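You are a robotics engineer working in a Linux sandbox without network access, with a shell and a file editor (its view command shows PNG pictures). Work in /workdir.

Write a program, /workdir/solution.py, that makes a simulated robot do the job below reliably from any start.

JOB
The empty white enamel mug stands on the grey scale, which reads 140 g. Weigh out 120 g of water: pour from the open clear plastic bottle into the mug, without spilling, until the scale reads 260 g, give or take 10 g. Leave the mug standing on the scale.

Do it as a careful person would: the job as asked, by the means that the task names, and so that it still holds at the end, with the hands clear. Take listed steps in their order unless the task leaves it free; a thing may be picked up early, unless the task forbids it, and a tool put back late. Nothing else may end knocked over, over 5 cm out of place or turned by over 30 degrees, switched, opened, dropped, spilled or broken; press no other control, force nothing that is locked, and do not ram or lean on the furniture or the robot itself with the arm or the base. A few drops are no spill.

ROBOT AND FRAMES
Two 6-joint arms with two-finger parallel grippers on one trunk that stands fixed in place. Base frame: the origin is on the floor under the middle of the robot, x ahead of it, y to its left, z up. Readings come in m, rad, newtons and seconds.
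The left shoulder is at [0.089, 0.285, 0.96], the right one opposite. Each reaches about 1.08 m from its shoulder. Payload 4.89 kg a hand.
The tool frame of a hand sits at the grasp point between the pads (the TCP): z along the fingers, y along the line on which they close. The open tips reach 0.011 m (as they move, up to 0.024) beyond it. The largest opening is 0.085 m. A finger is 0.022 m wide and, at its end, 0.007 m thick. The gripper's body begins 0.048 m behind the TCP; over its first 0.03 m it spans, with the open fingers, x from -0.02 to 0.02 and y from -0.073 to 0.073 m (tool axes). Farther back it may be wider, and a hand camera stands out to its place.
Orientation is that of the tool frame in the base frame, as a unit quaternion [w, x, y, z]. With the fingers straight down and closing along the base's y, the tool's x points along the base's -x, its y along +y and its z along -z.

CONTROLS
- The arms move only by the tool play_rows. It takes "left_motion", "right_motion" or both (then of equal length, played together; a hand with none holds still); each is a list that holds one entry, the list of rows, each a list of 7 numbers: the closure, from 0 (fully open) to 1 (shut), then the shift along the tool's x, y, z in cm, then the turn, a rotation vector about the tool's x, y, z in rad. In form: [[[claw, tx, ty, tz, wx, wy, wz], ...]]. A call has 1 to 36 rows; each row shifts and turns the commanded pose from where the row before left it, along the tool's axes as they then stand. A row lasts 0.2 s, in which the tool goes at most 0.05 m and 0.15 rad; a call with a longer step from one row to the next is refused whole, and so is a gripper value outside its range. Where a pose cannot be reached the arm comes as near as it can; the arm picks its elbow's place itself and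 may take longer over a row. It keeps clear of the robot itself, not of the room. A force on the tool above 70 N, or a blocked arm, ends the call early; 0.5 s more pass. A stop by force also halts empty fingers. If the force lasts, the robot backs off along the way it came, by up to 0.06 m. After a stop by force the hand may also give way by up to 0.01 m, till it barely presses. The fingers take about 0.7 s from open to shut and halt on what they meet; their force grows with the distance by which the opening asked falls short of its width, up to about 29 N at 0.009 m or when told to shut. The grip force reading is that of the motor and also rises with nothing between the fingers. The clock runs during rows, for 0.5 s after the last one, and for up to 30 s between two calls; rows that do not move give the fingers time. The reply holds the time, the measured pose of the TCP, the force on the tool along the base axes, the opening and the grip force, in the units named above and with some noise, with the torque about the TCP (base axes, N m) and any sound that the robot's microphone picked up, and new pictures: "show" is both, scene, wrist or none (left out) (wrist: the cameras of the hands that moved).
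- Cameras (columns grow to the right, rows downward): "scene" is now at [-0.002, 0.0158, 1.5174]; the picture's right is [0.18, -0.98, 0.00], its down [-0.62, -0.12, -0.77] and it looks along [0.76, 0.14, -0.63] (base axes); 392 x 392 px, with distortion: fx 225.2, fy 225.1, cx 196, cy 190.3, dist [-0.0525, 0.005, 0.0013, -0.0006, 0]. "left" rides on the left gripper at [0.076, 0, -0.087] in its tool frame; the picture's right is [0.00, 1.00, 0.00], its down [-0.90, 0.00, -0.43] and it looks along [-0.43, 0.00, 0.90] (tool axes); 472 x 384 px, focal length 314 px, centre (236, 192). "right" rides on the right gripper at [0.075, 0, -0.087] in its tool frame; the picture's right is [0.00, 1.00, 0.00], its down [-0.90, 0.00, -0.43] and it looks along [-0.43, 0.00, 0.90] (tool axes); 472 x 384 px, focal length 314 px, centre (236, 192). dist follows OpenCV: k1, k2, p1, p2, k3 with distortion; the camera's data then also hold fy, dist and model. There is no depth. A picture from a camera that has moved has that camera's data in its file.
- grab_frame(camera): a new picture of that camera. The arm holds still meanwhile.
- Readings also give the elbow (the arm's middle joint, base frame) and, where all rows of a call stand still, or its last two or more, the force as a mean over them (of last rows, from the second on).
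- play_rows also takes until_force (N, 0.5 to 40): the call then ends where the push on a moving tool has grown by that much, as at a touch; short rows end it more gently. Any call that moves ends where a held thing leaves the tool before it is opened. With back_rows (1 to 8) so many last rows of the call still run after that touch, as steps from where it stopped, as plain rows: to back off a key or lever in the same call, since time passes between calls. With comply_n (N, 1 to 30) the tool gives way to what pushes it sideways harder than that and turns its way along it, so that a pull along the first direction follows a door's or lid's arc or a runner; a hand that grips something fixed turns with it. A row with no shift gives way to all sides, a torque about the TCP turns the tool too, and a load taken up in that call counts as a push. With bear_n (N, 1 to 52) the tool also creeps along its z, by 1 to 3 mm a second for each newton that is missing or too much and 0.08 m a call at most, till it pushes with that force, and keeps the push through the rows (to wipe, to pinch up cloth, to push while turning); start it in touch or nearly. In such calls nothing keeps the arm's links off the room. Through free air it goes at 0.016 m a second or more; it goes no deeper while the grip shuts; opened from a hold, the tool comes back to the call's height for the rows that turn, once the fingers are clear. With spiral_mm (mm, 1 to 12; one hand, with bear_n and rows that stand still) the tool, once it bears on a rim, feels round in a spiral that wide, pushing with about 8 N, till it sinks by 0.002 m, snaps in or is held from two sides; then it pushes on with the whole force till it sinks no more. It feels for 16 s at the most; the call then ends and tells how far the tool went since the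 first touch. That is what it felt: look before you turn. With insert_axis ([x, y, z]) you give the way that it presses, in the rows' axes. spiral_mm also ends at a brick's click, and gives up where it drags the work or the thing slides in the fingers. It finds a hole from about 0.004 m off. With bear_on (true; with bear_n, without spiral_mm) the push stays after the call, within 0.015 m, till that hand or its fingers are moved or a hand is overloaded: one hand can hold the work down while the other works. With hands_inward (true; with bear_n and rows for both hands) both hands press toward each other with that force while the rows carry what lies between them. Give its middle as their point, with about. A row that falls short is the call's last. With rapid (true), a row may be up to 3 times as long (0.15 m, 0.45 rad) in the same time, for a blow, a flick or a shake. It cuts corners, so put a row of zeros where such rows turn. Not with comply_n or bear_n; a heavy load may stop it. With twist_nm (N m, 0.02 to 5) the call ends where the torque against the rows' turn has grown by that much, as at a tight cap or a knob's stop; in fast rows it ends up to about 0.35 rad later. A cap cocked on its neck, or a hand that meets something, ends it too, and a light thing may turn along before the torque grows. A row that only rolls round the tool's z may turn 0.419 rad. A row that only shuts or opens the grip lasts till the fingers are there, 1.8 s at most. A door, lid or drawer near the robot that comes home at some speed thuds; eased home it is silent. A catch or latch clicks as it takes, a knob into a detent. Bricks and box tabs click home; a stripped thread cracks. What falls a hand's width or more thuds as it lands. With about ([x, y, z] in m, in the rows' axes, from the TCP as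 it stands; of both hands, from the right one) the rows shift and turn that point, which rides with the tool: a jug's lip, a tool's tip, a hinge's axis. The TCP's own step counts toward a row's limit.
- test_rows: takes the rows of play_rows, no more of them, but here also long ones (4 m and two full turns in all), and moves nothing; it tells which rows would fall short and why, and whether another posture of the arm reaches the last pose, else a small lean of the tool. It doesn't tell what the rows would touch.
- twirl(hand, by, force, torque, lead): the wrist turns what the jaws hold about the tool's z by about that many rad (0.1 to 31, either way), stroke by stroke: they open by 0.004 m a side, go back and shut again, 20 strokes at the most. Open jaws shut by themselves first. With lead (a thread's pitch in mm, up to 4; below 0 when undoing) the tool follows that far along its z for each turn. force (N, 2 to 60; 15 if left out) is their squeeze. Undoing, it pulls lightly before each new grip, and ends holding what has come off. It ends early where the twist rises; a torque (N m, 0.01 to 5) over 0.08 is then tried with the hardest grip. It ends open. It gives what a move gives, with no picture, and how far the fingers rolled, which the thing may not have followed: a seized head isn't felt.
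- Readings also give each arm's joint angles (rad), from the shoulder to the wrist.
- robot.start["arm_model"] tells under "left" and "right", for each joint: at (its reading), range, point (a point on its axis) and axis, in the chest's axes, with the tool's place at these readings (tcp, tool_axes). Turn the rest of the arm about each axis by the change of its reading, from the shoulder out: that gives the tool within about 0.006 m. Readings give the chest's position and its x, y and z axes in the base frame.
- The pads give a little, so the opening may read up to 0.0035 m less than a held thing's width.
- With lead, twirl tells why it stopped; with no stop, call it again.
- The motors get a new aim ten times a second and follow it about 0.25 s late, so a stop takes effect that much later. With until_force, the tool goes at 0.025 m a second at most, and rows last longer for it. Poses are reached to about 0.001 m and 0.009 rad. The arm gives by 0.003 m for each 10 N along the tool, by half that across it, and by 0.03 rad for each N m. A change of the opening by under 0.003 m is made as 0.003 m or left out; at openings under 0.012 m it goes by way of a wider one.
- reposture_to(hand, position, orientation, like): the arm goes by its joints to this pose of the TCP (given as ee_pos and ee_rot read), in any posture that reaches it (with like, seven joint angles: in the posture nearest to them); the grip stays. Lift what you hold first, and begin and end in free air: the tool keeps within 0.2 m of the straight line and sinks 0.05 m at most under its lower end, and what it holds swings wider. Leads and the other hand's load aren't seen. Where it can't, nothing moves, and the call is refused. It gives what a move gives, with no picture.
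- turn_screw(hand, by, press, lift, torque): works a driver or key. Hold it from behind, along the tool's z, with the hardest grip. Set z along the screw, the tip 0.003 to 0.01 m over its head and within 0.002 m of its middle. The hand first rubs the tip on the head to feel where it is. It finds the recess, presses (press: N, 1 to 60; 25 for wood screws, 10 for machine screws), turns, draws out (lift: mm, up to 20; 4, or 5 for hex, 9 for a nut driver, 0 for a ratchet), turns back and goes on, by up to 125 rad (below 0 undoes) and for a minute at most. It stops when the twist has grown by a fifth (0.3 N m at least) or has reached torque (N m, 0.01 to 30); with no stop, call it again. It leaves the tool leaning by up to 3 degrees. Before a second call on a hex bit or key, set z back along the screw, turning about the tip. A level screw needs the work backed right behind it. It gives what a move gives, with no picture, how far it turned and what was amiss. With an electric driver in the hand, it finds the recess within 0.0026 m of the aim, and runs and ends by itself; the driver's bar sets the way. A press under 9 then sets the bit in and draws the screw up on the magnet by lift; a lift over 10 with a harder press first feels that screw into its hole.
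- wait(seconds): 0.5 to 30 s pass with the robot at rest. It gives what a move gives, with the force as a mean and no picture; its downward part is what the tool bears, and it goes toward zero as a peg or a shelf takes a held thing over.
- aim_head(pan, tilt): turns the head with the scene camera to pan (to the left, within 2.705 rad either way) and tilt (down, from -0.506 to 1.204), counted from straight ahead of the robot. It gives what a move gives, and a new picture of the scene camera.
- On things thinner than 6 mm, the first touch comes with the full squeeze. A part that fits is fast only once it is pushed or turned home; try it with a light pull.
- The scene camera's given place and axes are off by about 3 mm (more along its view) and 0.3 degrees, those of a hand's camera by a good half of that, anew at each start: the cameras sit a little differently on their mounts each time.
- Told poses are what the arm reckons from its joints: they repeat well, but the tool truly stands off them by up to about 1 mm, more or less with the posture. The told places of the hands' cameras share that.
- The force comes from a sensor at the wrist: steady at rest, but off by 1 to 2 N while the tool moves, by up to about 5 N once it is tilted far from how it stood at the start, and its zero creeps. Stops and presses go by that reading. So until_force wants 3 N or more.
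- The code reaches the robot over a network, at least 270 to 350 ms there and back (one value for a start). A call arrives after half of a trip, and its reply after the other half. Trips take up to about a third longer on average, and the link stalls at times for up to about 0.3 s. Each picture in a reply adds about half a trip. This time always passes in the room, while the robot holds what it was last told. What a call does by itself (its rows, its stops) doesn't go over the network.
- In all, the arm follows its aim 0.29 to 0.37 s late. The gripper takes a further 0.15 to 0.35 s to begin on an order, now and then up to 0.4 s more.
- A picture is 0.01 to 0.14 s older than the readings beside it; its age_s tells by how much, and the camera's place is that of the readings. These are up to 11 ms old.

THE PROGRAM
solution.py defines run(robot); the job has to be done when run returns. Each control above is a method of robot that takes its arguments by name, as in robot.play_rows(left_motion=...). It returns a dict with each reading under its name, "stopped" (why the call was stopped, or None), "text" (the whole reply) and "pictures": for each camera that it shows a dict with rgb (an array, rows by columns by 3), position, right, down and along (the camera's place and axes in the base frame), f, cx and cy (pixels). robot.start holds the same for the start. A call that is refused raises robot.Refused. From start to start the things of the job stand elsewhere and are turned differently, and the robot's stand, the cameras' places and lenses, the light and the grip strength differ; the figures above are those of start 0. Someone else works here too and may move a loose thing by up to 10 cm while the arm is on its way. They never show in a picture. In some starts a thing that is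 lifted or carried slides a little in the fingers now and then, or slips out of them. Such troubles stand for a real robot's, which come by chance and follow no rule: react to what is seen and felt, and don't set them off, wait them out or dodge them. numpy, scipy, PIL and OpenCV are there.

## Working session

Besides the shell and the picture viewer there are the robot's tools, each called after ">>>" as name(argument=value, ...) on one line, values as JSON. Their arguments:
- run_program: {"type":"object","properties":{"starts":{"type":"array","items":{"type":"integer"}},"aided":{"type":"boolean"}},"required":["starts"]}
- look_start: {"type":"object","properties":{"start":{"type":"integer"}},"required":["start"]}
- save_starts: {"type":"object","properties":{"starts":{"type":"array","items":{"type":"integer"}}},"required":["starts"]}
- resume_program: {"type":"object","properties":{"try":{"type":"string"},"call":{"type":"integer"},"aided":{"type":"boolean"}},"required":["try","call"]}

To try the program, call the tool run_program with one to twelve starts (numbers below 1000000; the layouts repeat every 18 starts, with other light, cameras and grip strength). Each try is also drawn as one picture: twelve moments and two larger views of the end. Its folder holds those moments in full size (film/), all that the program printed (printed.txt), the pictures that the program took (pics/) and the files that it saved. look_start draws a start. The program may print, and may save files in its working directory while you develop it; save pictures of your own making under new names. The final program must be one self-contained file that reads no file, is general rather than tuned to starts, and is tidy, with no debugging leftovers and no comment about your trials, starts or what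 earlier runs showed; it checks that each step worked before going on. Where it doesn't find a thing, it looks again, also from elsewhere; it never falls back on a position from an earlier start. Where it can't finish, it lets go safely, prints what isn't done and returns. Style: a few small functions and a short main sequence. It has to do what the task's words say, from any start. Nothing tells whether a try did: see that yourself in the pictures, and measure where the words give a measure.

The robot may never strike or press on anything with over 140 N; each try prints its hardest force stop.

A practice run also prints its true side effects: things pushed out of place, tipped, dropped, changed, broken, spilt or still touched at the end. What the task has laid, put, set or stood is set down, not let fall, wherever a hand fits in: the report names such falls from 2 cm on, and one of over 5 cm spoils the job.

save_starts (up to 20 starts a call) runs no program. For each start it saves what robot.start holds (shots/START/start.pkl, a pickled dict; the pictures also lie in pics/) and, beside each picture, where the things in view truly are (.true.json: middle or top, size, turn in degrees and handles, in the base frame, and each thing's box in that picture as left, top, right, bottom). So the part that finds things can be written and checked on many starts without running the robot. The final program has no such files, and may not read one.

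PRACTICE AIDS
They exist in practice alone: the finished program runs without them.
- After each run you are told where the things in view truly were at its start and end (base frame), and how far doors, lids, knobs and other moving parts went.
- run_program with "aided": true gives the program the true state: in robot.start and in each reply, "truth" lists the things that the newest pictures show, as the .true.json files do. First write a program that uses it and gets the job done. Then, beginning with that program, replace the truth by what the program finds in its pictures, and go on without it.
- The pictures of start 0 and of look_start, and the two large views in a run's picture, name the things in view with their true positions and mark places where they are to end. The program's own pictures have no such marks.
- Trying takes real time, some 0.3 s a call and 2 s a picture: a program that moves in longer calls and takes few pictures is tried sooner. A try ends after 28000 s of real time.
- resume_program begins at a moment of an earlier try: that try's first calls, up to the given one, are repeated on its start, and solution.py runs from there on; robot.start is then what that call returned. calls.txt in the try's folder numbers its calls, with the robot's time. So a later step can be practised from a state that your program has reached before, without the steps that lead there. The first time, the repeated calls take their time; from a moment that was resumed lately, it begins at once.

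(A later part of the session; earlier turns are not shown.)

>>> run_program(starts=[3003,3040,3077,3114,3151,3188,3225,3262,3299])

```text
start 3003: the program ran to its end; ended at 132 s after 107 calls; force stops 0; side effects: none; picture: runs/015_start3003/film.png
truly, at the start (base frame, m): water bottle middle [0.881, 0.297, 0.816], turned 5.0 degrees; enamel mug middle [0.883, -0.23, 0.768], turned -90.0 degrees; scrap scale tare button middle [0.779, -0.27, 0.729], slid to -0.0 (shut 0.0, open 0.002); finished copper bundle middle [0.85, -0.41, 0.737], turned -105.0 degrees; copper bin middle [0.87, -0.405, 0.752], turned -90.0 degrees; scrap scale middle [0.865, -0.215, 0.719], turned -90.0 degrees; finished copper bundle middle [0.935, -0.4, 0.737], turned -80.0 degrees; copper lead snip middle [0.801, -0.049, 0.712], turned -70.0 degrees; plastic bin middle [0.87, -0.575, 0.752], turned -90.0 degrees
truly, at the end (base frame, m): water bottle middle [0.886, 0.294, 0.816], turned 1.0 degrees; enamel mug middle [0.883, -0.23, 0.768], turned -90.0 degrees; lid middle [0.85, 0.23, 0.716], turned -90.0 degrees; copper wire ball middle [0.771, 0.537, 0.728], turned -62.0 degrees; scrap scale tare button middle [0.779, -0.27, 0.729], slid to -0.0 (shut 0.0, open 0.002); copper lead snip middle [0.771, 0.032, 0.712], turned 0.0 degrees; long flat screwdriver middle [1.046, 0.32, 0.726], turned 85.0 degrees; scrap scale middle [0.865, -0.215, 0.719], turned -90.0 degrees; finished copper bundle middle [0.85, -0.41, 0.737], turned -105.0 degrees; copper bin middle [0.87, -0.405, 0.752], turned -90.0 degrees; finished copper bundle middle [0.935, -0.4, 0.737], turned -80.0 degrees; long bolt middle [0.866, -0.012, 0.714], turned 132.0 degrees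; copper lead snip middle [0.801, -0.049, 0.712], turned -70.0 degrees
truly, parts that move: scrap scale tare button slides from 0 (shut) to 2 (open) mm: -0 at the start, -0 to -0 on the way, -0 at the end; pliers handle turns from 0 (shut) to 32 (open) degrees: 0 at the start, 0 to 0 on the way, 0 at the end
Done: the scale reads 259 g.

start 3040: the program ran to its end; ended at 125 s after 95 calls; force stops 0; side effects: none; picture: runs/015_start3040/film.png
truly, at the start (base frame, m): water bottle middle [0.912, 0.113, 0.816], turned -167.0 degrees; enamel mug middle [0.883, -0.23, 0.768], turned -90.0 degrees; scrap scale tare button middle [0.779, -0.27, 0.729], slid to -0.0 (shut 0.0, open 0.002); copper lead snip middle [0.771, 0.032, 0.712], turned 0.0 degrees
truly, at the end (base frame, m): water bottle middle [0.913, 0.11, 0.816], turned -170.0 degrees; enamel mug middle [0.883, -0.23, 0.768], turned -90.0 degrees; lid middle [0.85, 0.23, 0.716], turned -90.0 degrees; copper lead snip middle [0.771, 0.032, 0.712], turned 0.0 degrees; long bolt middle [0.866, -0.012, 0.714], turned 132.0 degrees; copper lead snip middle [0.801, -0.049, 0.712], turned -70.0 degrees; long flat screwdriver middle [1.046, 0.32, 0.726], turned 85.0 degrees; scrap scale tare button middle [0.779, -0.27, 0.729], slid to -0.0 (shut 0.0, open 0.002); scrap scale middle [0.865, -0.215, 0.719], turned -90.0 degrees; finished copper bundle middle [0.85, -0.41, 0.737], turned -105.0 degrees; copper bin middle [0.87, -0.405, 0.752], turned -90.0 degrees; finished copper bundle middle [0.935, -0.4, 0.737], turned -80.0 degrees; spring clip middle [1.163, 0.208, 0.726], turned -60.0 degrees
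truly, parts that move: scrap scale tare button slides from 0 (shut) to 2 (open) mm: -0 at the start, -0 to -0 on the way, -0 at the end; pliers handle turns from 0 (shut) to 32 (open) degrees: 0 at the start, 0 to 0 on the way, 0 at the end
Done: the scale reads 258 g.

start 3077: the program ran to its end; ended at 114 s after 94 calls; force stops 0; side effects: none; picture: runs/015_start3077/film.png
truly, at the start (base frame, m): water bottle middle [1.018, 0.07, 0.816], turned -147.0 degrees; enamel mug middle [0.883, -0.23, 0.768], turned -90.0 degrees; scrap scale tare button middle [0.779, -0.27, 0.729], slid to -0.0 (shut 0.0, open 0.002); copper lead snip middle [0.771, 0.032, 0.712], turned 0.0 degrees
truly, at the end (base frame, m): water bottle middle [1.018, 0.071, 0.816], turned -147.0 degrees; enamel mug middle [0.883, -0.23, 0.768], turned -90.0 degrees; long bolt middle [0.866, -0.012, 0.714], turned 132.0 degrees; copper lead snip middle [0.771, 0.032, 0.712], turned 0.0 degrees; copper lead snip middle [0.801, -0.049, 0.712], turned -70.0 degrees; long flat screwdriver middle [1.046, 0.32, 0.726], turned 85.0 degrees; scrap scale tare button middle [0.779, -0.27, 0.729], slid to -0.0 (shut 0.0, open 0.002); spring clip middle [1.163, 0.208, 0.726], turned -60.0 degrees; scrap scale middle [0.865, -0.215, 0.719], turned -90.0 degrees; finished copper bundle middle [0.85, -0.41, 0.737], turned -105.0 degrees; copper bin middle [0.87, -0.405, 0.752], turned -90.0 degrees; finished copper bundle middle [0.935, -0.4, 0.737], turned -80.0 degrees; pliers handle middle [1.119, -0.162, 0.721], turned to 0.0 degrees (shut 0.0, open 32.0); combination pliers middle [1.165, -0.172, 0.72], turned -138.0 degrees
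truly, parts that move: scrap scale tare button slides from 0 (shut) to 2 (open) mm: -0 at the start, -0 to -0 on the way, -0 at the end; pliers handle turns from 0 (shut) to 32 (open) degrees: 0 at the start, 0 to 0 on the way, 0 at the end
Done: the scale reads 259 g.

start 3114: the program ran to its end; ended at 171 s after 132 calls; force stops 0; side effects: none; picture: runs/015_start3114/film.png
truly, at the start (base frame, m): water bottle middle [0.886, 0.397, 0.816], turned -147.0 degrees; enamel mug middle [0.833, -0.13, 0.768], turned -90.0 degrees; scrap scale tare button middle [0.729, -0.17, 0.729], slid to -0.0 (shut 0.0, open 0.002)
truly, at the end (base frame, m): water bottle middle [0.886, 0.397, 0.816], turned -149.0 degrees; enamel mug middle [0.833, -0.13, 0.768], turned -90.0 degrees; lid middle [0.8, 0.33, 0.716], turned -90.0 degrees; copper wire ball middle [0.721, 0.637, 0.728], turned -62.0 degrees; long flat screwdriver middle [0.996, 0.42, 0.726], turned 85.0 degrees; plain winding frame middle [0.8, 0.731, 0.791], turned -53.0 degrees; scrap scale tare button middle [0.729, -0.17, 0.729], slid to -0.0 (shut 0.0, open 0.002); copper lead snip middle [0.721, 0.132, 0.712], turned 0.0 degrees; nearly stripped stator middle [0.833, 0.756, 0.791], turned -53.0 degrees; scrap scale middle [0.815, -0.115, 0.719], turned -90.0 degrees; finished copper bundle middle [0.8, -0.31, 0.737], turned -105.0 degrees; copper bin middle [0.82, -0.305, 0.752], turned -90.0 degrees; terminal winding frame middle [0.866, 0.78, 0.792], turned -53.0 degrees; long bolt middle [0.816, 0.088, 0.714], turned 132.0 degrees; finished copper bundle middle [0.885, -0.3, 0.737], turned -80.0 degrees; copper lead snip middle [0.751, 0.051, 0.712], turned -70.0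 degrees
truly, parts that move: scrap scale tare button slides from 0 (shut) to 2 (open) mm: -0 at the start, -0 to -0 on the way, -0 at the end; pliers handle turns from 0 (shut) to 32 (open) degrees: 0 at the start, 0 to 0 on the way, 0 at the end
Done: the scale reads 263 g.

start 3151: the program ran to its end; ended at 143 s after 113 calls; force stops 0; side effects: none; picture: runs/015_start3151/film.png
truly, at the start (base frame, m): water bottle middle [0.825, 0.303, 0.816], turned 145.0 degrees; enamel mug middle [0.883, -0.23, 0.768], turned -90.0 degrees; scrap scale tare button middle [0.779, -0.27, 0.729], slid to -0.0 (shut 0.0, open 0.002); finished copper bundle middle [0.85, -0.41, 0.737], turned -105.0 degrees; copper wire ball middle [0.771, 0.537, 0.728], turned -62.0 degrees; lid middle [0.85, 0.23, 0.716], turned -90.0 degrees; copper bin middle [0.87, -0.405, 0.752], turned -90.0 degrees; scrap scale middle [0.865, -0.215, 0.719], turned -90.0 degrees
truly, at the end (base frame, m): water bottle middle [0.824, 0.302, 0.816], turned 149.0 degrees; enamel mug middle [0.883, -0.23, 0.768], turned -90.0 degrees; lid middle [0.85, 0.23, 0.716], turned -90.0 degrees; scrap scale tare button middle [0.779, -0.27, 0.729], slid to -0.0 (shut 0.0, open 0.002); scrap scale middle [0.865, -0.215, 0.719], turned -90.0 degrees; copper lead snip middle [0.771, 0.032, 0.712], turned 0.0 degrees; finished copper bundle middle [0.85, -0.41, 0.737], turned -105.0 degrees; copper bin middle [0.87, -0.405, 0.752], turned -90.0 degrees; finished copper bundle middle [0.935, -0.4, 0.737], turned -80.0 degrees; copper lead snip middle [0.801, -0.049, 0.712], turned -70.0 degrees; long flat screwdriver middle [1.046, 0.32, 0.726], turned 85.0 degrees; long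 bolt middle [0.866, -0.012, 0.714], turned 132.0 degrees
truly, parts that move: scrap scale tare button slides from 0 (shut) to 2 (open) mm: -0 at the start, -0 to -0 on the way, -0 at the end; pliers handle turns from 0 (shut) to 32 (open) degrees: 0 at the start, 0 to 0 on the way, 0 at the end
Done: the scale reads 265 g.

start 3188: the program ran to its end; ended at 133 s after 115 calls; force stops 0; side effects: none; picture: runs/015_start3188/film.png
truly, at the start (base frame, m): water bottle middle [0.974, 0.357, 0.816], turned 177.0 degrees; enamel mug middle [0.933, -0.18, 0.768], turned -90.0 degrees; scrap scale tare button middle [0.829, -0.22, 0.729], slid to -0.0 (shut 0.0, open 0.002)
truly, at the end (base frame, m): water bottle middle [0.98, 0.359, 0.816], turned -179.0 degrees; enamel mug middle [0.933, -0.18, 0.768], turned -90.0 degrees; lid middle [0.9, 0.28, 0.716], turned -90.0 degrees; copper wire ball middle [0.821, 0.587, 0.728], turned -62.0 degrees; plain winding frame middle [0.9, 0.681, 0.791], turned -53.0 degrees; long flat screwdriver middle [1.096, 0.37, 0.726], turned 85.0 degrees; scrap scale tare button middle [0.829, -0.22, 0.729], slid to -0.0 (shut 0.0, open 0.002); nearly stripped stator middle [0.933, 0.706, 0.791], turned -53.0 degrees; scrap scale middle [0.915, -0.165, 0.719], turned -90.0 degrees; copper lead snip middle [0.821, 0.082, 0.712], turned 0.0 degrees; terminal winding frame middle [0.966, 0.73, 0.792], turned -53.0 degrees; finished copper bundle middle [0.9, -0.36, 0.737], turned -105.0 degrees; copper bin middle [0.92, -0.355, 0.752], turned -90.0 degrees; finished copper bundle middle [0.985, -0.35, 0.737], turned -80.0 degrees; copper lead snip middle [0.851, 0.001, 0.712], turned -70.0 degrees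; long bolt middle [0.916, 0.037, 0.714], turned 132.0 degrees
truly, parts that move: scrap scale tare button slides from 0 (shut) to 2 (open) mm: -0 at the start, -0 to -0 on the way, -0 at the end; pliers handle turns from 0 (shut) to 32 (open) degrees: 0 at the start, 0 to 0 on the way, 0 at the end
Done: the scale reads 259 g.

start 3225: the program ran to its end; ended at 131 s after 101 calls; force stops 0; side effects: none; picture: runs/015_start3225/film.png
truly, at the start (base frame, m): water bottle middle [0.994, 0.225, 0.816], turned -70.0 degrees; enamel mug middle [0.933, -0.23, 0.768], turned -90.0 degrees; scrap scale tare button middle [0.829, -0.27, 0.729], slid to -0.0 (shut 0.0, open 0.002)
truly, at the end (base frame, m): water bottle middle [0.995, 0.225, 0.816], turned -71.0 degrees; enamel mug middle [0.933, -0.23, 0.768], turned -90.0 degrees; lid middle [0.9, 0.23, 0.716], turned -90.0 degrees; copper lead snip middle [0.821, 0.032, 0.712], turned 0.0 degrees; long flat screwdriver middle [1.096, 0.32, 0.726], turned 85.0 degrees; long bolt middle [0.916, -0.013, 0.714], turned 132.0 degrees; scrap scale tare button middle [0.829, -0.27, 0.729], slid to -0.0 (shut 0.0, open 0.002); copper lead snip middle [0.851, -0.049, 0.712], turned -70.0 degrees; scrap scale middle [0.915, -0.215, 0.719], turned -90.0 degrees; finished copper bundle middle [0.9, -0.41, 0.737], turned -105.0 degrees; copper bin middle [0.92, -0.405, 0.752], turned -90.0 degrees; finished copper bundle middle [0.985, -0.4, 0.737], turned -80.0 degrees; spring clip middle [1.213, 0.208, 0.726], turned -60.0 degrees
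truly, parts that move: scrap scale tare button slides from 0 (shut) to 2 (open) mm: -0 at the start, -0 to -0 on the way, -0 at the end; pliers handle turns from 0 (shut) to 32 (open) degrees: 0 at the start, 0 to 0 on the way, 0 at the end
Done: the scale reads 260 g.

start 3262: the program ran to its end; ended at 206 s after 144 calls; force stops 0; side effects: none; picture: runs/015_start3262/film.png
truly, at the start (base frame, m): water bottle middle [0.931, 0.195, 0.816], turned 86.0 degrees; enamel mug middle [0.933, -0.18, 0.768], turned -90.0 degrees; scrap scale tare button middle [0.829, -0.22, 0.729], slid to -0.0 (shut 0.0, open 0.002)
truly, at the end (base frame, m): water bottle middle [0.939, 0.193, 0.816], turned 91.0 degrees; enamel mug middle [0.933, -0.18, 0.768], turned -90.0 degrees; lid middle [0.9, 0.28, 0.716], turned -90.0 degrees; copper lead snip middle [0.821, 0.082, 0.712], turned 0.0 degrees; long bolt middle [0.916, 0.037, 0.714], turned 132.0 degrees; copper lead snip middle [0.851, 0.001, 0.712], turned -70.0 degrees; long flat screwdriver middle [1.096, 0.37, 0.726], turned 85.0 degrees; scrap scale tare button middle [0.829, -0.22, 0.729], slid to -0.0 (shut 0.0, open 0.002); scrap scale middle [0.915, -0.165, 0.719], turned -90.0 degrees; finished copper bundle middle [0.9, -0.36, 0.737], turned -105.0 degrees; copper bin middle [0.92, -0.355, 0.752], turned -90.0 degrees; finished copper bundle middle [0.985, -0.35, 0.737], turned -80.0 degrees; spring clip middle [1.213, 0.258, 0.726], turned -60.0 degrees
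truly, parts that move: scrap scale tare button slides from 0 (shut) to 2 (open) mm: -0 at the start, -0 to -0 on the way, -0 at the end; pliers handle turns from 0 (shut) to 32 (open) degrees: 0 at the start, 0 to 0 on the way, 0 at the end
Done: the scale reads 257 g.

start 3299: the program ran to its end; ended at 132 s after 102 calls; force stops 0; side effects: none; picture: runs/015_start3299/film.png
truly, at the start (base frame, m): water bottle middle [0.832, 0.253, 0.816], turned 87.0 degrees; enamel mug middle [0.833, -0.13, 0.768], turned -90.0 degrees; lid middle [0.8, 0.33, 0.716], turned -90.0 degrees
truly, at the end (base frame, m): water bottle middle [0.833, 0.253, 0.816], turned 89.0 degrees; enamel mug middle [0.833, -0.13, 0.768], turned -90.0 degrees; lid middle [0.8, 0.33, 0.716], turned -90.0 degrees; copper lead snip middle [0.721, 0.132, 0.712], turned 0.0 degrees; long bolt middle [0.816, 0.088, 0.714], turned 132.0 degrees; copper lead snip middle [0.751, 0.051, 0.712], turned -70.0 degrees; long flat screwdriver middle [0.996, 0.42, 0.726], turned 85.0 degrees; scrap scale tare button middle [0.729, -0.17, 0.729], slid to -0.0 (shut 0.0, open 0.002); scrap scale middle [0.815, -0.115, 0.719], turned -90.0 degrees; finished copper bundle middle [0.8, -0.31, 0.737], turned -105.0 degrees; copper bin middle [0.82, -0.305, 0.752], turned -90.0 degrees; finished copper bundle middle [0.885, -0.3, 0.737], turned -80.0 degrees; spring clip middle [1.113, 0.308, 0.726], turned -60.0 degrees
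truly, parts that move: scrap scale tare button slides from 0 (shut) to 2 (open) mm: -0 at the start, -0 to -0 on the way, -0 at the end; pliers handle turns from 0 (shut) to 32 (open) degrees: 0 at the start, 0 to 0 on the way, 0 at the end
Done: the scale reads 262 g.
```

```bash
cd /workdir && md5sum solution.py && wc -l solution.py && ls runs | tail -20
```

```text
1a0294ad3f568972921dc000abf2ec0d  solution.py
600 solution.py
014_start2038
014_start2075
014_start2112
014_start2149
014_start2186
014_start2223
014_start2260
014_start2297
014_start2334
014_start2371
014_start2408
015_start3003
015_start3040
015_start3077
015_start3114
015_start3151
015_start3188
015_start3225
015_start3262
015_start3299
```

>>> run_program(starts=[3336,3373,3410,3447,3484,3521,3558,3595,3632])

```text
start 3336: the program ran to its end; ended at 132 s after 102 calls; force stops 0; side effects: none; picture: runs/016_start3336/film.png
truly, at the start (base frame, m): water bottle middle [0.929, 0.205, 0.816], turned 110.0 degrees; enamel mug middle [0.883, -0.23, 0.768], turned -90.0 degrees; scrap scale tare button middle [0.779, -0.27, 0.729], slid to -0.0 (shut 0.0, open 0.002); finished copper bundle middle [0.85, -0.41, 0.737], turned -105.0 degrees; copper bin middle [0.87, -0.405, 0.752], turned -90.0 degrees; scrap scale middle [0.865, -0.215, 0.719], turned -90.0 degrees; finished copper bundle middle [0.935, -0.4, 0.737], turned -80.0 degrees
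truly, at the end (base frame, m): water bottle middle [0.929, 0.205, 0.816], turned 111.0 degrees; enamel mug middle [0.883, -0.23, 0.768], turned -90.0 degrees; lid middle [0.85, 0.23, 0.716], turned -90.0 degrees; copper lead snip middle [0.771, 0.032, 0.712], turned 0.0 degrees; long flat screwdriver middle [1.046, 0.32, 0.726], turned 85.0 degrees; long bolt middle [0.866, -0.012, 0.714], turned 132.0 degrees; copper wire ball middle [0.771, 0.537, 0.728], turned -62.0 degrees; scrap scale tare button middle [0.779, -0.27, 0.729], slid to -0.0 (shut 0.0, open 0.002); copper lead snip middle [0.801, -0.049, 0.712], turned -70.0 degrees; scrap scale middle [0.865, -0.215, 0.719], turned -90.0 degrees; finished copper bundle middle [0.85, -0.41, 0.737], turned -105.0 degrees; copper bin middle [0.87, -0.405, 0.752], turned -90.0 degrees; finished copper bundle middle [0.935, -0.4, 0.737], turned -80.0 degrees; copper wire middle [0.907, 0.593, 0.771]; spring clip middle [1.163, 0.208, 0.726], turned -60.0 degrees; plain winding frame middle [0.85, 0.631, 0.791], turned -53.0 degrees
truly, parts that move: scrap scale tare button slides from 0 (shut) to 2 (open) mm: -0 at the start, -0 to -0 on the way, -0 at the end; pliers handle turns from 0 (shut) to 32 (open) degrees: 0 at the start, 0 to 0 on the way, 0 at the end
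Done: the scale reads 258 g.

start 3373: the program ran to its end; ended at 133 s after 101 calls; force stops 0; side effects: none; picture: runs/016_start3373/film.png
truly, at the start (base frame, m): water bottle middle [0.957, 0.241, 0.816], turned 9.0 degrees; enamel mug middle [0.883, -0.18, 0.768], turned -90.0 degrees; lid middle [0.85, 0.28, 0.716], turned -90.0 degrees; copper wire ball middle [0.771, 0.587, 0.728], turned -62.0 degrees; scrap scale tare button middle [0.779, -0.22, 0.729], slid to -0.0 (shut 0.0, open 0.002); copper lead snip middle [0.771, 0.082, 0.712], turned 0.0 degrees
truly, at the end (base frame, m): water bottle middle [0.959, 0.241, 0.816], turned 8.0 degrees; enamel mug middle [0.883, -0.18, 0.768], turned -90.0 degrees; lid middle [0.85, 0.28, 0.716], turned -90.0 degrees; copper lead snip middle [0.771, 0.082, 0.712], turned 0.0 degrees; long flat screwdriver middle [1.046, 0.37, 0.726], turned 85.0 degrees; long bolt middle [0.866, 0.038, 0.714], turned 132.0 degrees; copper lead snip middle [0.801, 0.001, 0.712], turned -70.0 degrees; scrap scale tare button middle [0.779, -0.22, 0.729], slid to -0.0 (shut 0.0, open 0.002); copper wire ball middle [0.771, 0.587, 0.728], turned -62.0 degrees; scrap scale middle [0.865, -0.165, 0.719], turned -90.0 degrees; finished copper bundle middle [0.85, -0.36, 0.737], turned -105.0 degrees; copper bin middle [0.87, -0.355, 0.752], turned -90.0 degrees; spring clip middle [1.163, 0.258, 0.726], turned -60.0 degrees; finished copper bundle middle [0.935, -0.35, 0.737], turned -80.0 degrees
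truly, parts that move: scrap scale tare button slides from 0 (shut) to 2 (open) mm: -0 at the start, -0 to -0 on the way, -0 at the end; pliers handle turns from 0 (shut) to 32 (open) degrees: 0 at the start, 0 to 0 on the way, 0 at the end
Done: the scale reads 262 g.

start 3410: the program ran to its end; ended at 124 s after 100 calls; force stops 0; side effects: none; picture: runs/016_start3410/film.png
truly, at the start (base frame, m): water bottle middle [0.857, 0.182, 0.816], turned 116.0 degrees; enamel mug middle [0.933, -0.18, 0.768], turned -90.0 degrees; scrap scale tare button middle [0.829, -0.22, 0.729], slid to -0.0 (shut 0.0, open 0.002); finished copper bundle middle [0.9, -0.36, 0.737], turned -105.0 degrees; copper bin middle [0.92, -0.355, 0.752], turned -90.0 degrees; scrap scale middle [0.915, -0.165, 0.719], turned -90.0 degrees; lid middle [0.9, 0.28, 0.716], turned -90.0 degrees
truly, at the end (base frame, m): water bottle middle [0.858, 0.183, 0.816], turned 118.0 degrees; enamel mug middle [0.933, -0.18, 0.768], turned -90.0 degrees; copper lead snip middle [0.821, 0.082, 0.712], turned 0.0 degrees; lid middle [0.9, 0.28, 0.716], turned -90.0 degrees; copper lead snip middle [0.851, 0.001, 0.712], turned -70.0 degrees; long bolt middle [0.916, 0.037, 0.714], turned 132.0 degrees; scrap scale tare button middle [0.829, -0.22, 0.729], slid to -0.0 (shut 0.0, open 0.002); scrap scale middle [0.915, -0.165, 0.719], turned -90.0 degrees; finished copper bundle middle [0.9, -0.36, 0.737], turned -105.0 degrees; copper bin middle [0.92, -0.355, 0.752], turned -90.0 degrees; finished copper bundle middle [0.985, -0.35, 0.737], turned -80.0 degrees; long flat screwdriver middle [1.096, 0.37, 0.726], turned 85.0 degrees
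truly, parts that move: scrap scale tare button slides from 0 (shut) to 2 (open) mm: -0 at the start, -0 to -0 on the way, -0 at the end; pliers handle turns from 0 (shut) to 32 (open) degrees: 0 at the start, 0 to 0 on the way, 0 at the end
Done: the scale reads 260 g.

start 3447: the program ran to its end; ended at 139 s after 114 calls; force stops 0; side effects: none; picture: runs/016_start3447/film.png
truly, at the start (base frame, m): water bottle middle [0.766, 0.273, 0.816], turned -75.0 degrees; enamel mug middle [0.883, -0.23, 0.768], turned -90.0 degrees; lid middle [0.85, 0.23, 0.716], turned -90.0 degrees; copper wire ball middle [0.771, 0.537, 0.728], turned -62.0 degrees; scrap scale tare button middle [0.779, -0.27, 0.729], slid to -0.0 (shut 0.0, open 0.002)
truly, at the end (base frame, m): water bottle middle [0.77, 0.27, 0.816], turned -89.0 degrees; enamel mug middle [0.883, -0.23, 0.768], turned -90.0 degrees; lid middle [0.85, 0.23, 0.716], turned -90.0 degrees; copper wire ball middle [0.771, 0.537, 0.728], turned -62.0 degrees; scrap scale tare button middle [0.779, -0.27, 0.729], slid to -0.0 (shut 0.0, open 0.002); copper lead snip middle [0.771, 0.032, 0.712], turned 0.0 degrees; scrap scale middle [0.865, -0.215, 0.719], turned -90.0 degrees; finished copper bundle middle [0.85, -0.41, 0.737], turned -105.0 degrees; copper bin middle [0.87, -0.405, 0.752], turned -90.0 degrees; finished copper bundle middle [0.935, -0.4, 0.737], turned -80.0 degrees; copper lead snip middle [0.801, -0.049, 0.712], turned -70.0 degrees; plain winding frame middle [0.85, 0.631, 0.791], turned -53.0 degrees; long bolt middle [0.866, -0.012, 0.714], turned 132.0 degrees; nearly stripped stator middle [0.883, 0.656, 0.791], turned -53.0 degrees; long flat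 screwdriver middle [1.046, 0.32, 0.726], turned 85.0 degrees
truly, parts that move: scrap scale tare button slides from 0 (shut) to 2 (open) mm: -0 at the start, -0 to -0 on the way, -0 at the end; pliers handle turns from 0 (shut) to 32 (open) degrees: 0 at the start, 0 to 0 on the way, 0 at the end
Done: the scale reads 260 g.

start 3484: the program ran to its end; ended at 112 s after 92 calls; force stops 0; side effects: none; picture: runs/016_start3484/film.png
truly, at the start (base frame, m): water bottle middle [0.793, 0.151, 0.816], turned 35.0 degrees; enamel mug middle [0.883, -0.18, 0.768], turned -90.0 degrees; scrap scale tare button middle [0.779, -0.22, 0.729], slid to -0.0 (shut 0.0, open 0.002); copper lead snip middle [0.771, 0.082, 0.712], turned 0.0 degrees
truly, at the end (base frame, m): water bottle middle [0.794, 0.15, 0.816], turned 31.0 degrees; enamel mug middle [0.883, -0.18, 0.768], turned -90.0 degrees; copper lead snip middle [0.771, 0.082, 0.712], turned 0.0 degrees; lid middle [0.85, 0.28, 0.716], turned -90.0 degrees; copper lead snip middle [0.801, 0.001, 0.712], turned -70.0 degrees; long bolt middle [0.866, 0.038, 0.714], turned 132.0 degrees; scrap scale tare button middle [0.779, -0.22, 0.729], slid to -0.0 (shut 0.0, open 0.002); scrap scale middle [0.865, -0.165, 0.719], turned -90.0 degrees; finished copper bundle middle [0.85, -0.36, 0.737], turned -105.0 degrees; copper bin middle [0.87, -0.355, 0.752], turned -90.0 degrees; finished copper bundle middle [0.935, -0.35, 0.737], turned -80.0 degrees; long flat screwdriver middle [1.046, 0.37, 0.726], turned 85.0 degrees
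truly, parts that move: scrap scale tare button slides from 0 (shut) to 2 (open) mm: -0 at the start, -0 to -0 on the way, -0 at the end; pliers handle turns from 0 (shut) to 32 (open) degrees: 0 at the start, 0 to 0 on the way, 0 at the end
Done: the scale reads 257 g.

start 3521: the program ran to its end; ended at 138 s after 106 calls; force stops 0; side effects: none; picture: runs/016_start3521/film.png
truly, at the start (base frame, m): water bottle middle [0.876, 0.322, 0.816], turned -154.0 degrees; enamel mug middle [0.933, -0.23, 0.768], turned -90.0 degrees; copper wire ball middle [0.821, 0.537, 0.728], turned -62.0 degrees; lid middle [0.9, 0.23, 0.716], turned -90.0 degrees; plain winding frame middle [0.9, 0.631, 0.791], turned -53.0 degrees; copper wire middle [0.957, 0.593, 0.771]
truly, at the end (base frame, m): water bottle middle [0.876, 0.322, 0.816], turned -154.0 degrees; enamel mug middle [0.933, -0.23, 0.768], turned -90.0 degrees; copper wire ball middle [0.821, 0.537, 0.728], turned -62.0 degrees; lid middle [0.9, 0.23, 0.716], turned -90.0 degrees; scrap scale tare button middle [0.829, -0.27, 0.729], slid to -0.0 (shut 0.0, open 0.002); plain winding frame middle [0.9, 0.631, 0.791], turned -53.0 degrees; scrap scale middle [0.915, -0.215, 0.719], turned -90.0 degrees; finished copper bundle middle [0.9, -0.41, 0.737], turned -105.0 degrees; copper bin middle [0.92, -0.405, 0.752], turned -90.0 degrees; copper lead snip middle [0.821, 0.032, 0.712], turned 0.0 degrees; nearly stripped stator middle [0.933, 0.656, 0.791], turned -53.0 degrees; finished copper bundle middle [0.985, -0.4, 0.737], turned -80.0 degrees; copper lead snip middle [0.851, -0.049, 0.712], turned -70.0 degrees; terminal winding frame middle [0.966, 0.68, 0.792],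 turned -53.0 degrees; long flat screwdriver middle [1.096, 0.32, 0.726], turned 85.0 degrees; long bolt middle [0.916, -0.013, 0.714], turned 132.0 degrees
truly, parts that move: scrap scale tare button slides from 0 (shut) to 2 (open) mm: -0 at the start, -0 to -0 on the way, -0 at the end; pliers handle turns from 0 (shut) to 32 (open) degrees: 0 at the start, 0 to 0 on the way, 0 at the end
Done: the scale reads 262 g.

start 3558: the program ran to its end; ended at 118 s after 94 calls; force stops 0; side effects: none; picture: runs/016_start3558/film.png
truly, at the start (base frame, m): water bottle middle [1.008, 0.052, 0.816], turned -137.0 degrees; enamel mug middle [0.883, -0.23, 0.768], turned -90.0 degrees; scrap scale tare button middle [0.779, -0.27, 0.729], slid to -0.0 (shut 0.0, open 0.002); finished copper bundle middle [0.85, -0.41, 0.737], turned -105.0 degrees; copper bin middle [0.87, -0.405, 0.752], turned -90.0 degrees
truly, at the end (base frame, m): water bottle middle [1.008, 0.053, 0.816], turned -136.0 degrees; enamel mug middle [0.883, -0.23, 0.768], turned -90.0 degrees; long bolt middle [0.866, -0.012, 0.714], turned 132.0 degrees; copper lead snip middle [0.771, 0.032, 0.712], turned 0.0 degrees; lid middle [0.85, 0.23, 0.716], turned -90.0 degrees; copper lead snip middle [0.801, -0.049, 0.712], turned -70.0 degrees; long flat screwdriver middle [1.046, 0.32, 0.726], turned 85.0 degrees; scrap scale tare button middle [0.779, -0.27, 0.729], slid to -0.0 (shut 0.0, open 0.002); scrap scale middle [0.865, -0.215, 0.719], turned -90.0 degrees; spring clip middle [1.163, 0.208, 0.726], turned -60.0 degrees; finished copper bundle middle [0.85, -0.41, 0.737], turned -105.0 degrees; copper bin middle [0.87, -0.405, 0.752], turned -90.0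 degrees; finished copper bundle middle [0.935, -0.4, 0.737], turned -80.0 degrees; pliers handle middle [1.119, -0.162, 0.721], turned to 0.0 degrees (shut 0.0, open 32.0); combination pliers middle [1.165, -0.172, 0.72], turned -138.0 degrees
truly, parts that move: scrap scale tare button slides from 0 (shut) to 2 (open) mm: -0 at the start, -0 to -0 on the way, -0 at the end; pliers handle turns from 0 (shut) to 32 (open) degrees: 0 at the start, 0 to 0 on the way, 0 at the end
Done: the scale reads 260 g.

start 3595: the program ran to its end; ended at 129 s after 100 calls; force stops 0; side effects: none; picture: runs/016_start3595/film.png
truly, at the start (base frame, m): water bottle middle [0.978, 0.121, 0.816], turned 53.0 degrees; enamel mug middle [0.883, -0.18, 0.768], turned -90.0 degrees; scrap scale tare button middle [0.779, -0.22, 0.729], slid to -0.0 (shut 0.0, open 0.002); finished copper bundle middle [0.85, -0.36, 0.737], turned -105.0 degrees; scrap scale middle [0.865, -0.165, 0.719], turned -90.0 degrees; copper bin middle [0.87, -0.355, 0.752], turned -90.0 degrees; copper lead snip middle [0.801, 0.001, 0.712], turned -70.0 degrees; finished copper bundle middle [0.935, -0.35, 0.737], turned -80.0 degrees
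truly, at the end (base frame, m): water bottle middle [0.985, 0.12, 0.816], turned 60.0 degrees; enamel mug middle [0.883, -0.18, 0.768], turned -90.0 degrees; copper lead snip middle [0.771, 0.082, 0.712], turned 0.0 degrees; lid middle [0.85, 0.28, 0.716], turned -90.0 degrees; long bolt middle [0.866, 0.038, 0.714], turned 132.0 degrees; copper lead snip middle [0.801, 0.001, 0.712], turned -70.0 degrees; long flat screwdriver middle [1.046, 0.37, 0.726], turned 85.0 degrees; scrap scale tare button middle [0.779, -0.22, 0.729], slid to -0.0 (shut 0.0, open 0.002); scrap scale middle [0.865, -0.165, 0.719], turned -90.0 degrees; finished copper bundle middle [0.85, -0.36, 0.737], turned -105.0 degrees; copper bin middle [0.87, -0.355, 0.752], turned -90.0 degrees; spring clip middle [1.163, 0.258, 0.726], turned -60.0 degrees; finished copper bundle middle [0.935, -0.35, 0.737], turned -80.0 degrees; pliers handle middle [1.119, -0.112, 0.721], turned to 0.0 degrees (shut 0.0, open 32.0); copper wire ball middle [0.771, 0.587, 0.728], turned -62.0 degrees
truly, parts that move: scrap scale tare button slides from 0 (shut) to 2 (open) mm: -0 at the start, -0 to -0 on the way, -0 at the end; pliers handle turns from 0 (shut) to 32 (open) degrees: 0 at the start, 0 to 0 on the way, 0 at the end
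Done: the scale reads 259 g.

start 3632: the program ran to its end; ended at 120 s after 99 calls; force stops 0; side effects: none; picture: runs/016_start3632/film.png
truly, at the start (base frame, m): water bottle middle [1.002, 0.045, 0.816], turned 106.0 degrees; enamel mug middle [0.833, -0.23, 0.768], turned -90.0 degrees; lid middle [0.8, 0.23, 0.716], turned -90.0 degrees; scrap scale tare button middle [0.729, -0.27, 0.729], slid to -0.0 (shut 0.0, open 0.002); copper lead snip middle [0.721, 0.032, 0.712], turned 0.0 degrees
truly, at the end (base frame, m): water bottle middle [1.002, 0.043, 0.816], turned 105.0 degrees; enamel mug middle [0.833, -0.23, 0.768], turned -90.0 degrees; long bolt middle [0.816, -0.012, 0.714], turned 132.0 degrees; copper lead snip middle [0.721, 0.032, 0.712], turned 0.0 degrees; lid middle [0.8, 0.23, 0.716], turned -90.0 degrees; copper lead snip middle [0.751, -0.049, 0.712], turned -70.0 degrees; long flat screwdriver middle [0.996, 0.32, 0.726], turned 85.0 degrees; spring clip middle [1.113, 0.208, 0.726], turned -60.0 degrees; scrap scale middle [0.815, -0.215, 0.719], turned -90.0 degrees; scrap scale tare button middle [0.729, -0.27, 0.729], slid to -0.0 (shut 0.0, open 0.002); pliers handle middle [1.069, -0.162, 0.721], turned to 0.0 degrees (shut 0.0, open 32.0); finished copper bundle middle [0.8, -0.41, 0.737], turned -105.0 degrees; copper bin middle [0.82, -0.405, 0.752], turned -90.0 degrees; finished copper bundle middle [0.885, -0.4, 0.737], turned -80.0 degrees; combination pliers middle [1.115, -0.172, 0.72], turned -138.0 degrees
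truly, parts that move: scrap scale tare button slides from 0 (shut) to 2 (open) mm: -0 at the start, -0 to -0 on the way, -0 at the end; pliers handle turns from 0 (shut) to 32 (open) degrees: 0 at the start, 0 to 0 on the way, 0 at the end
Done: the scale reads 261 g.
```

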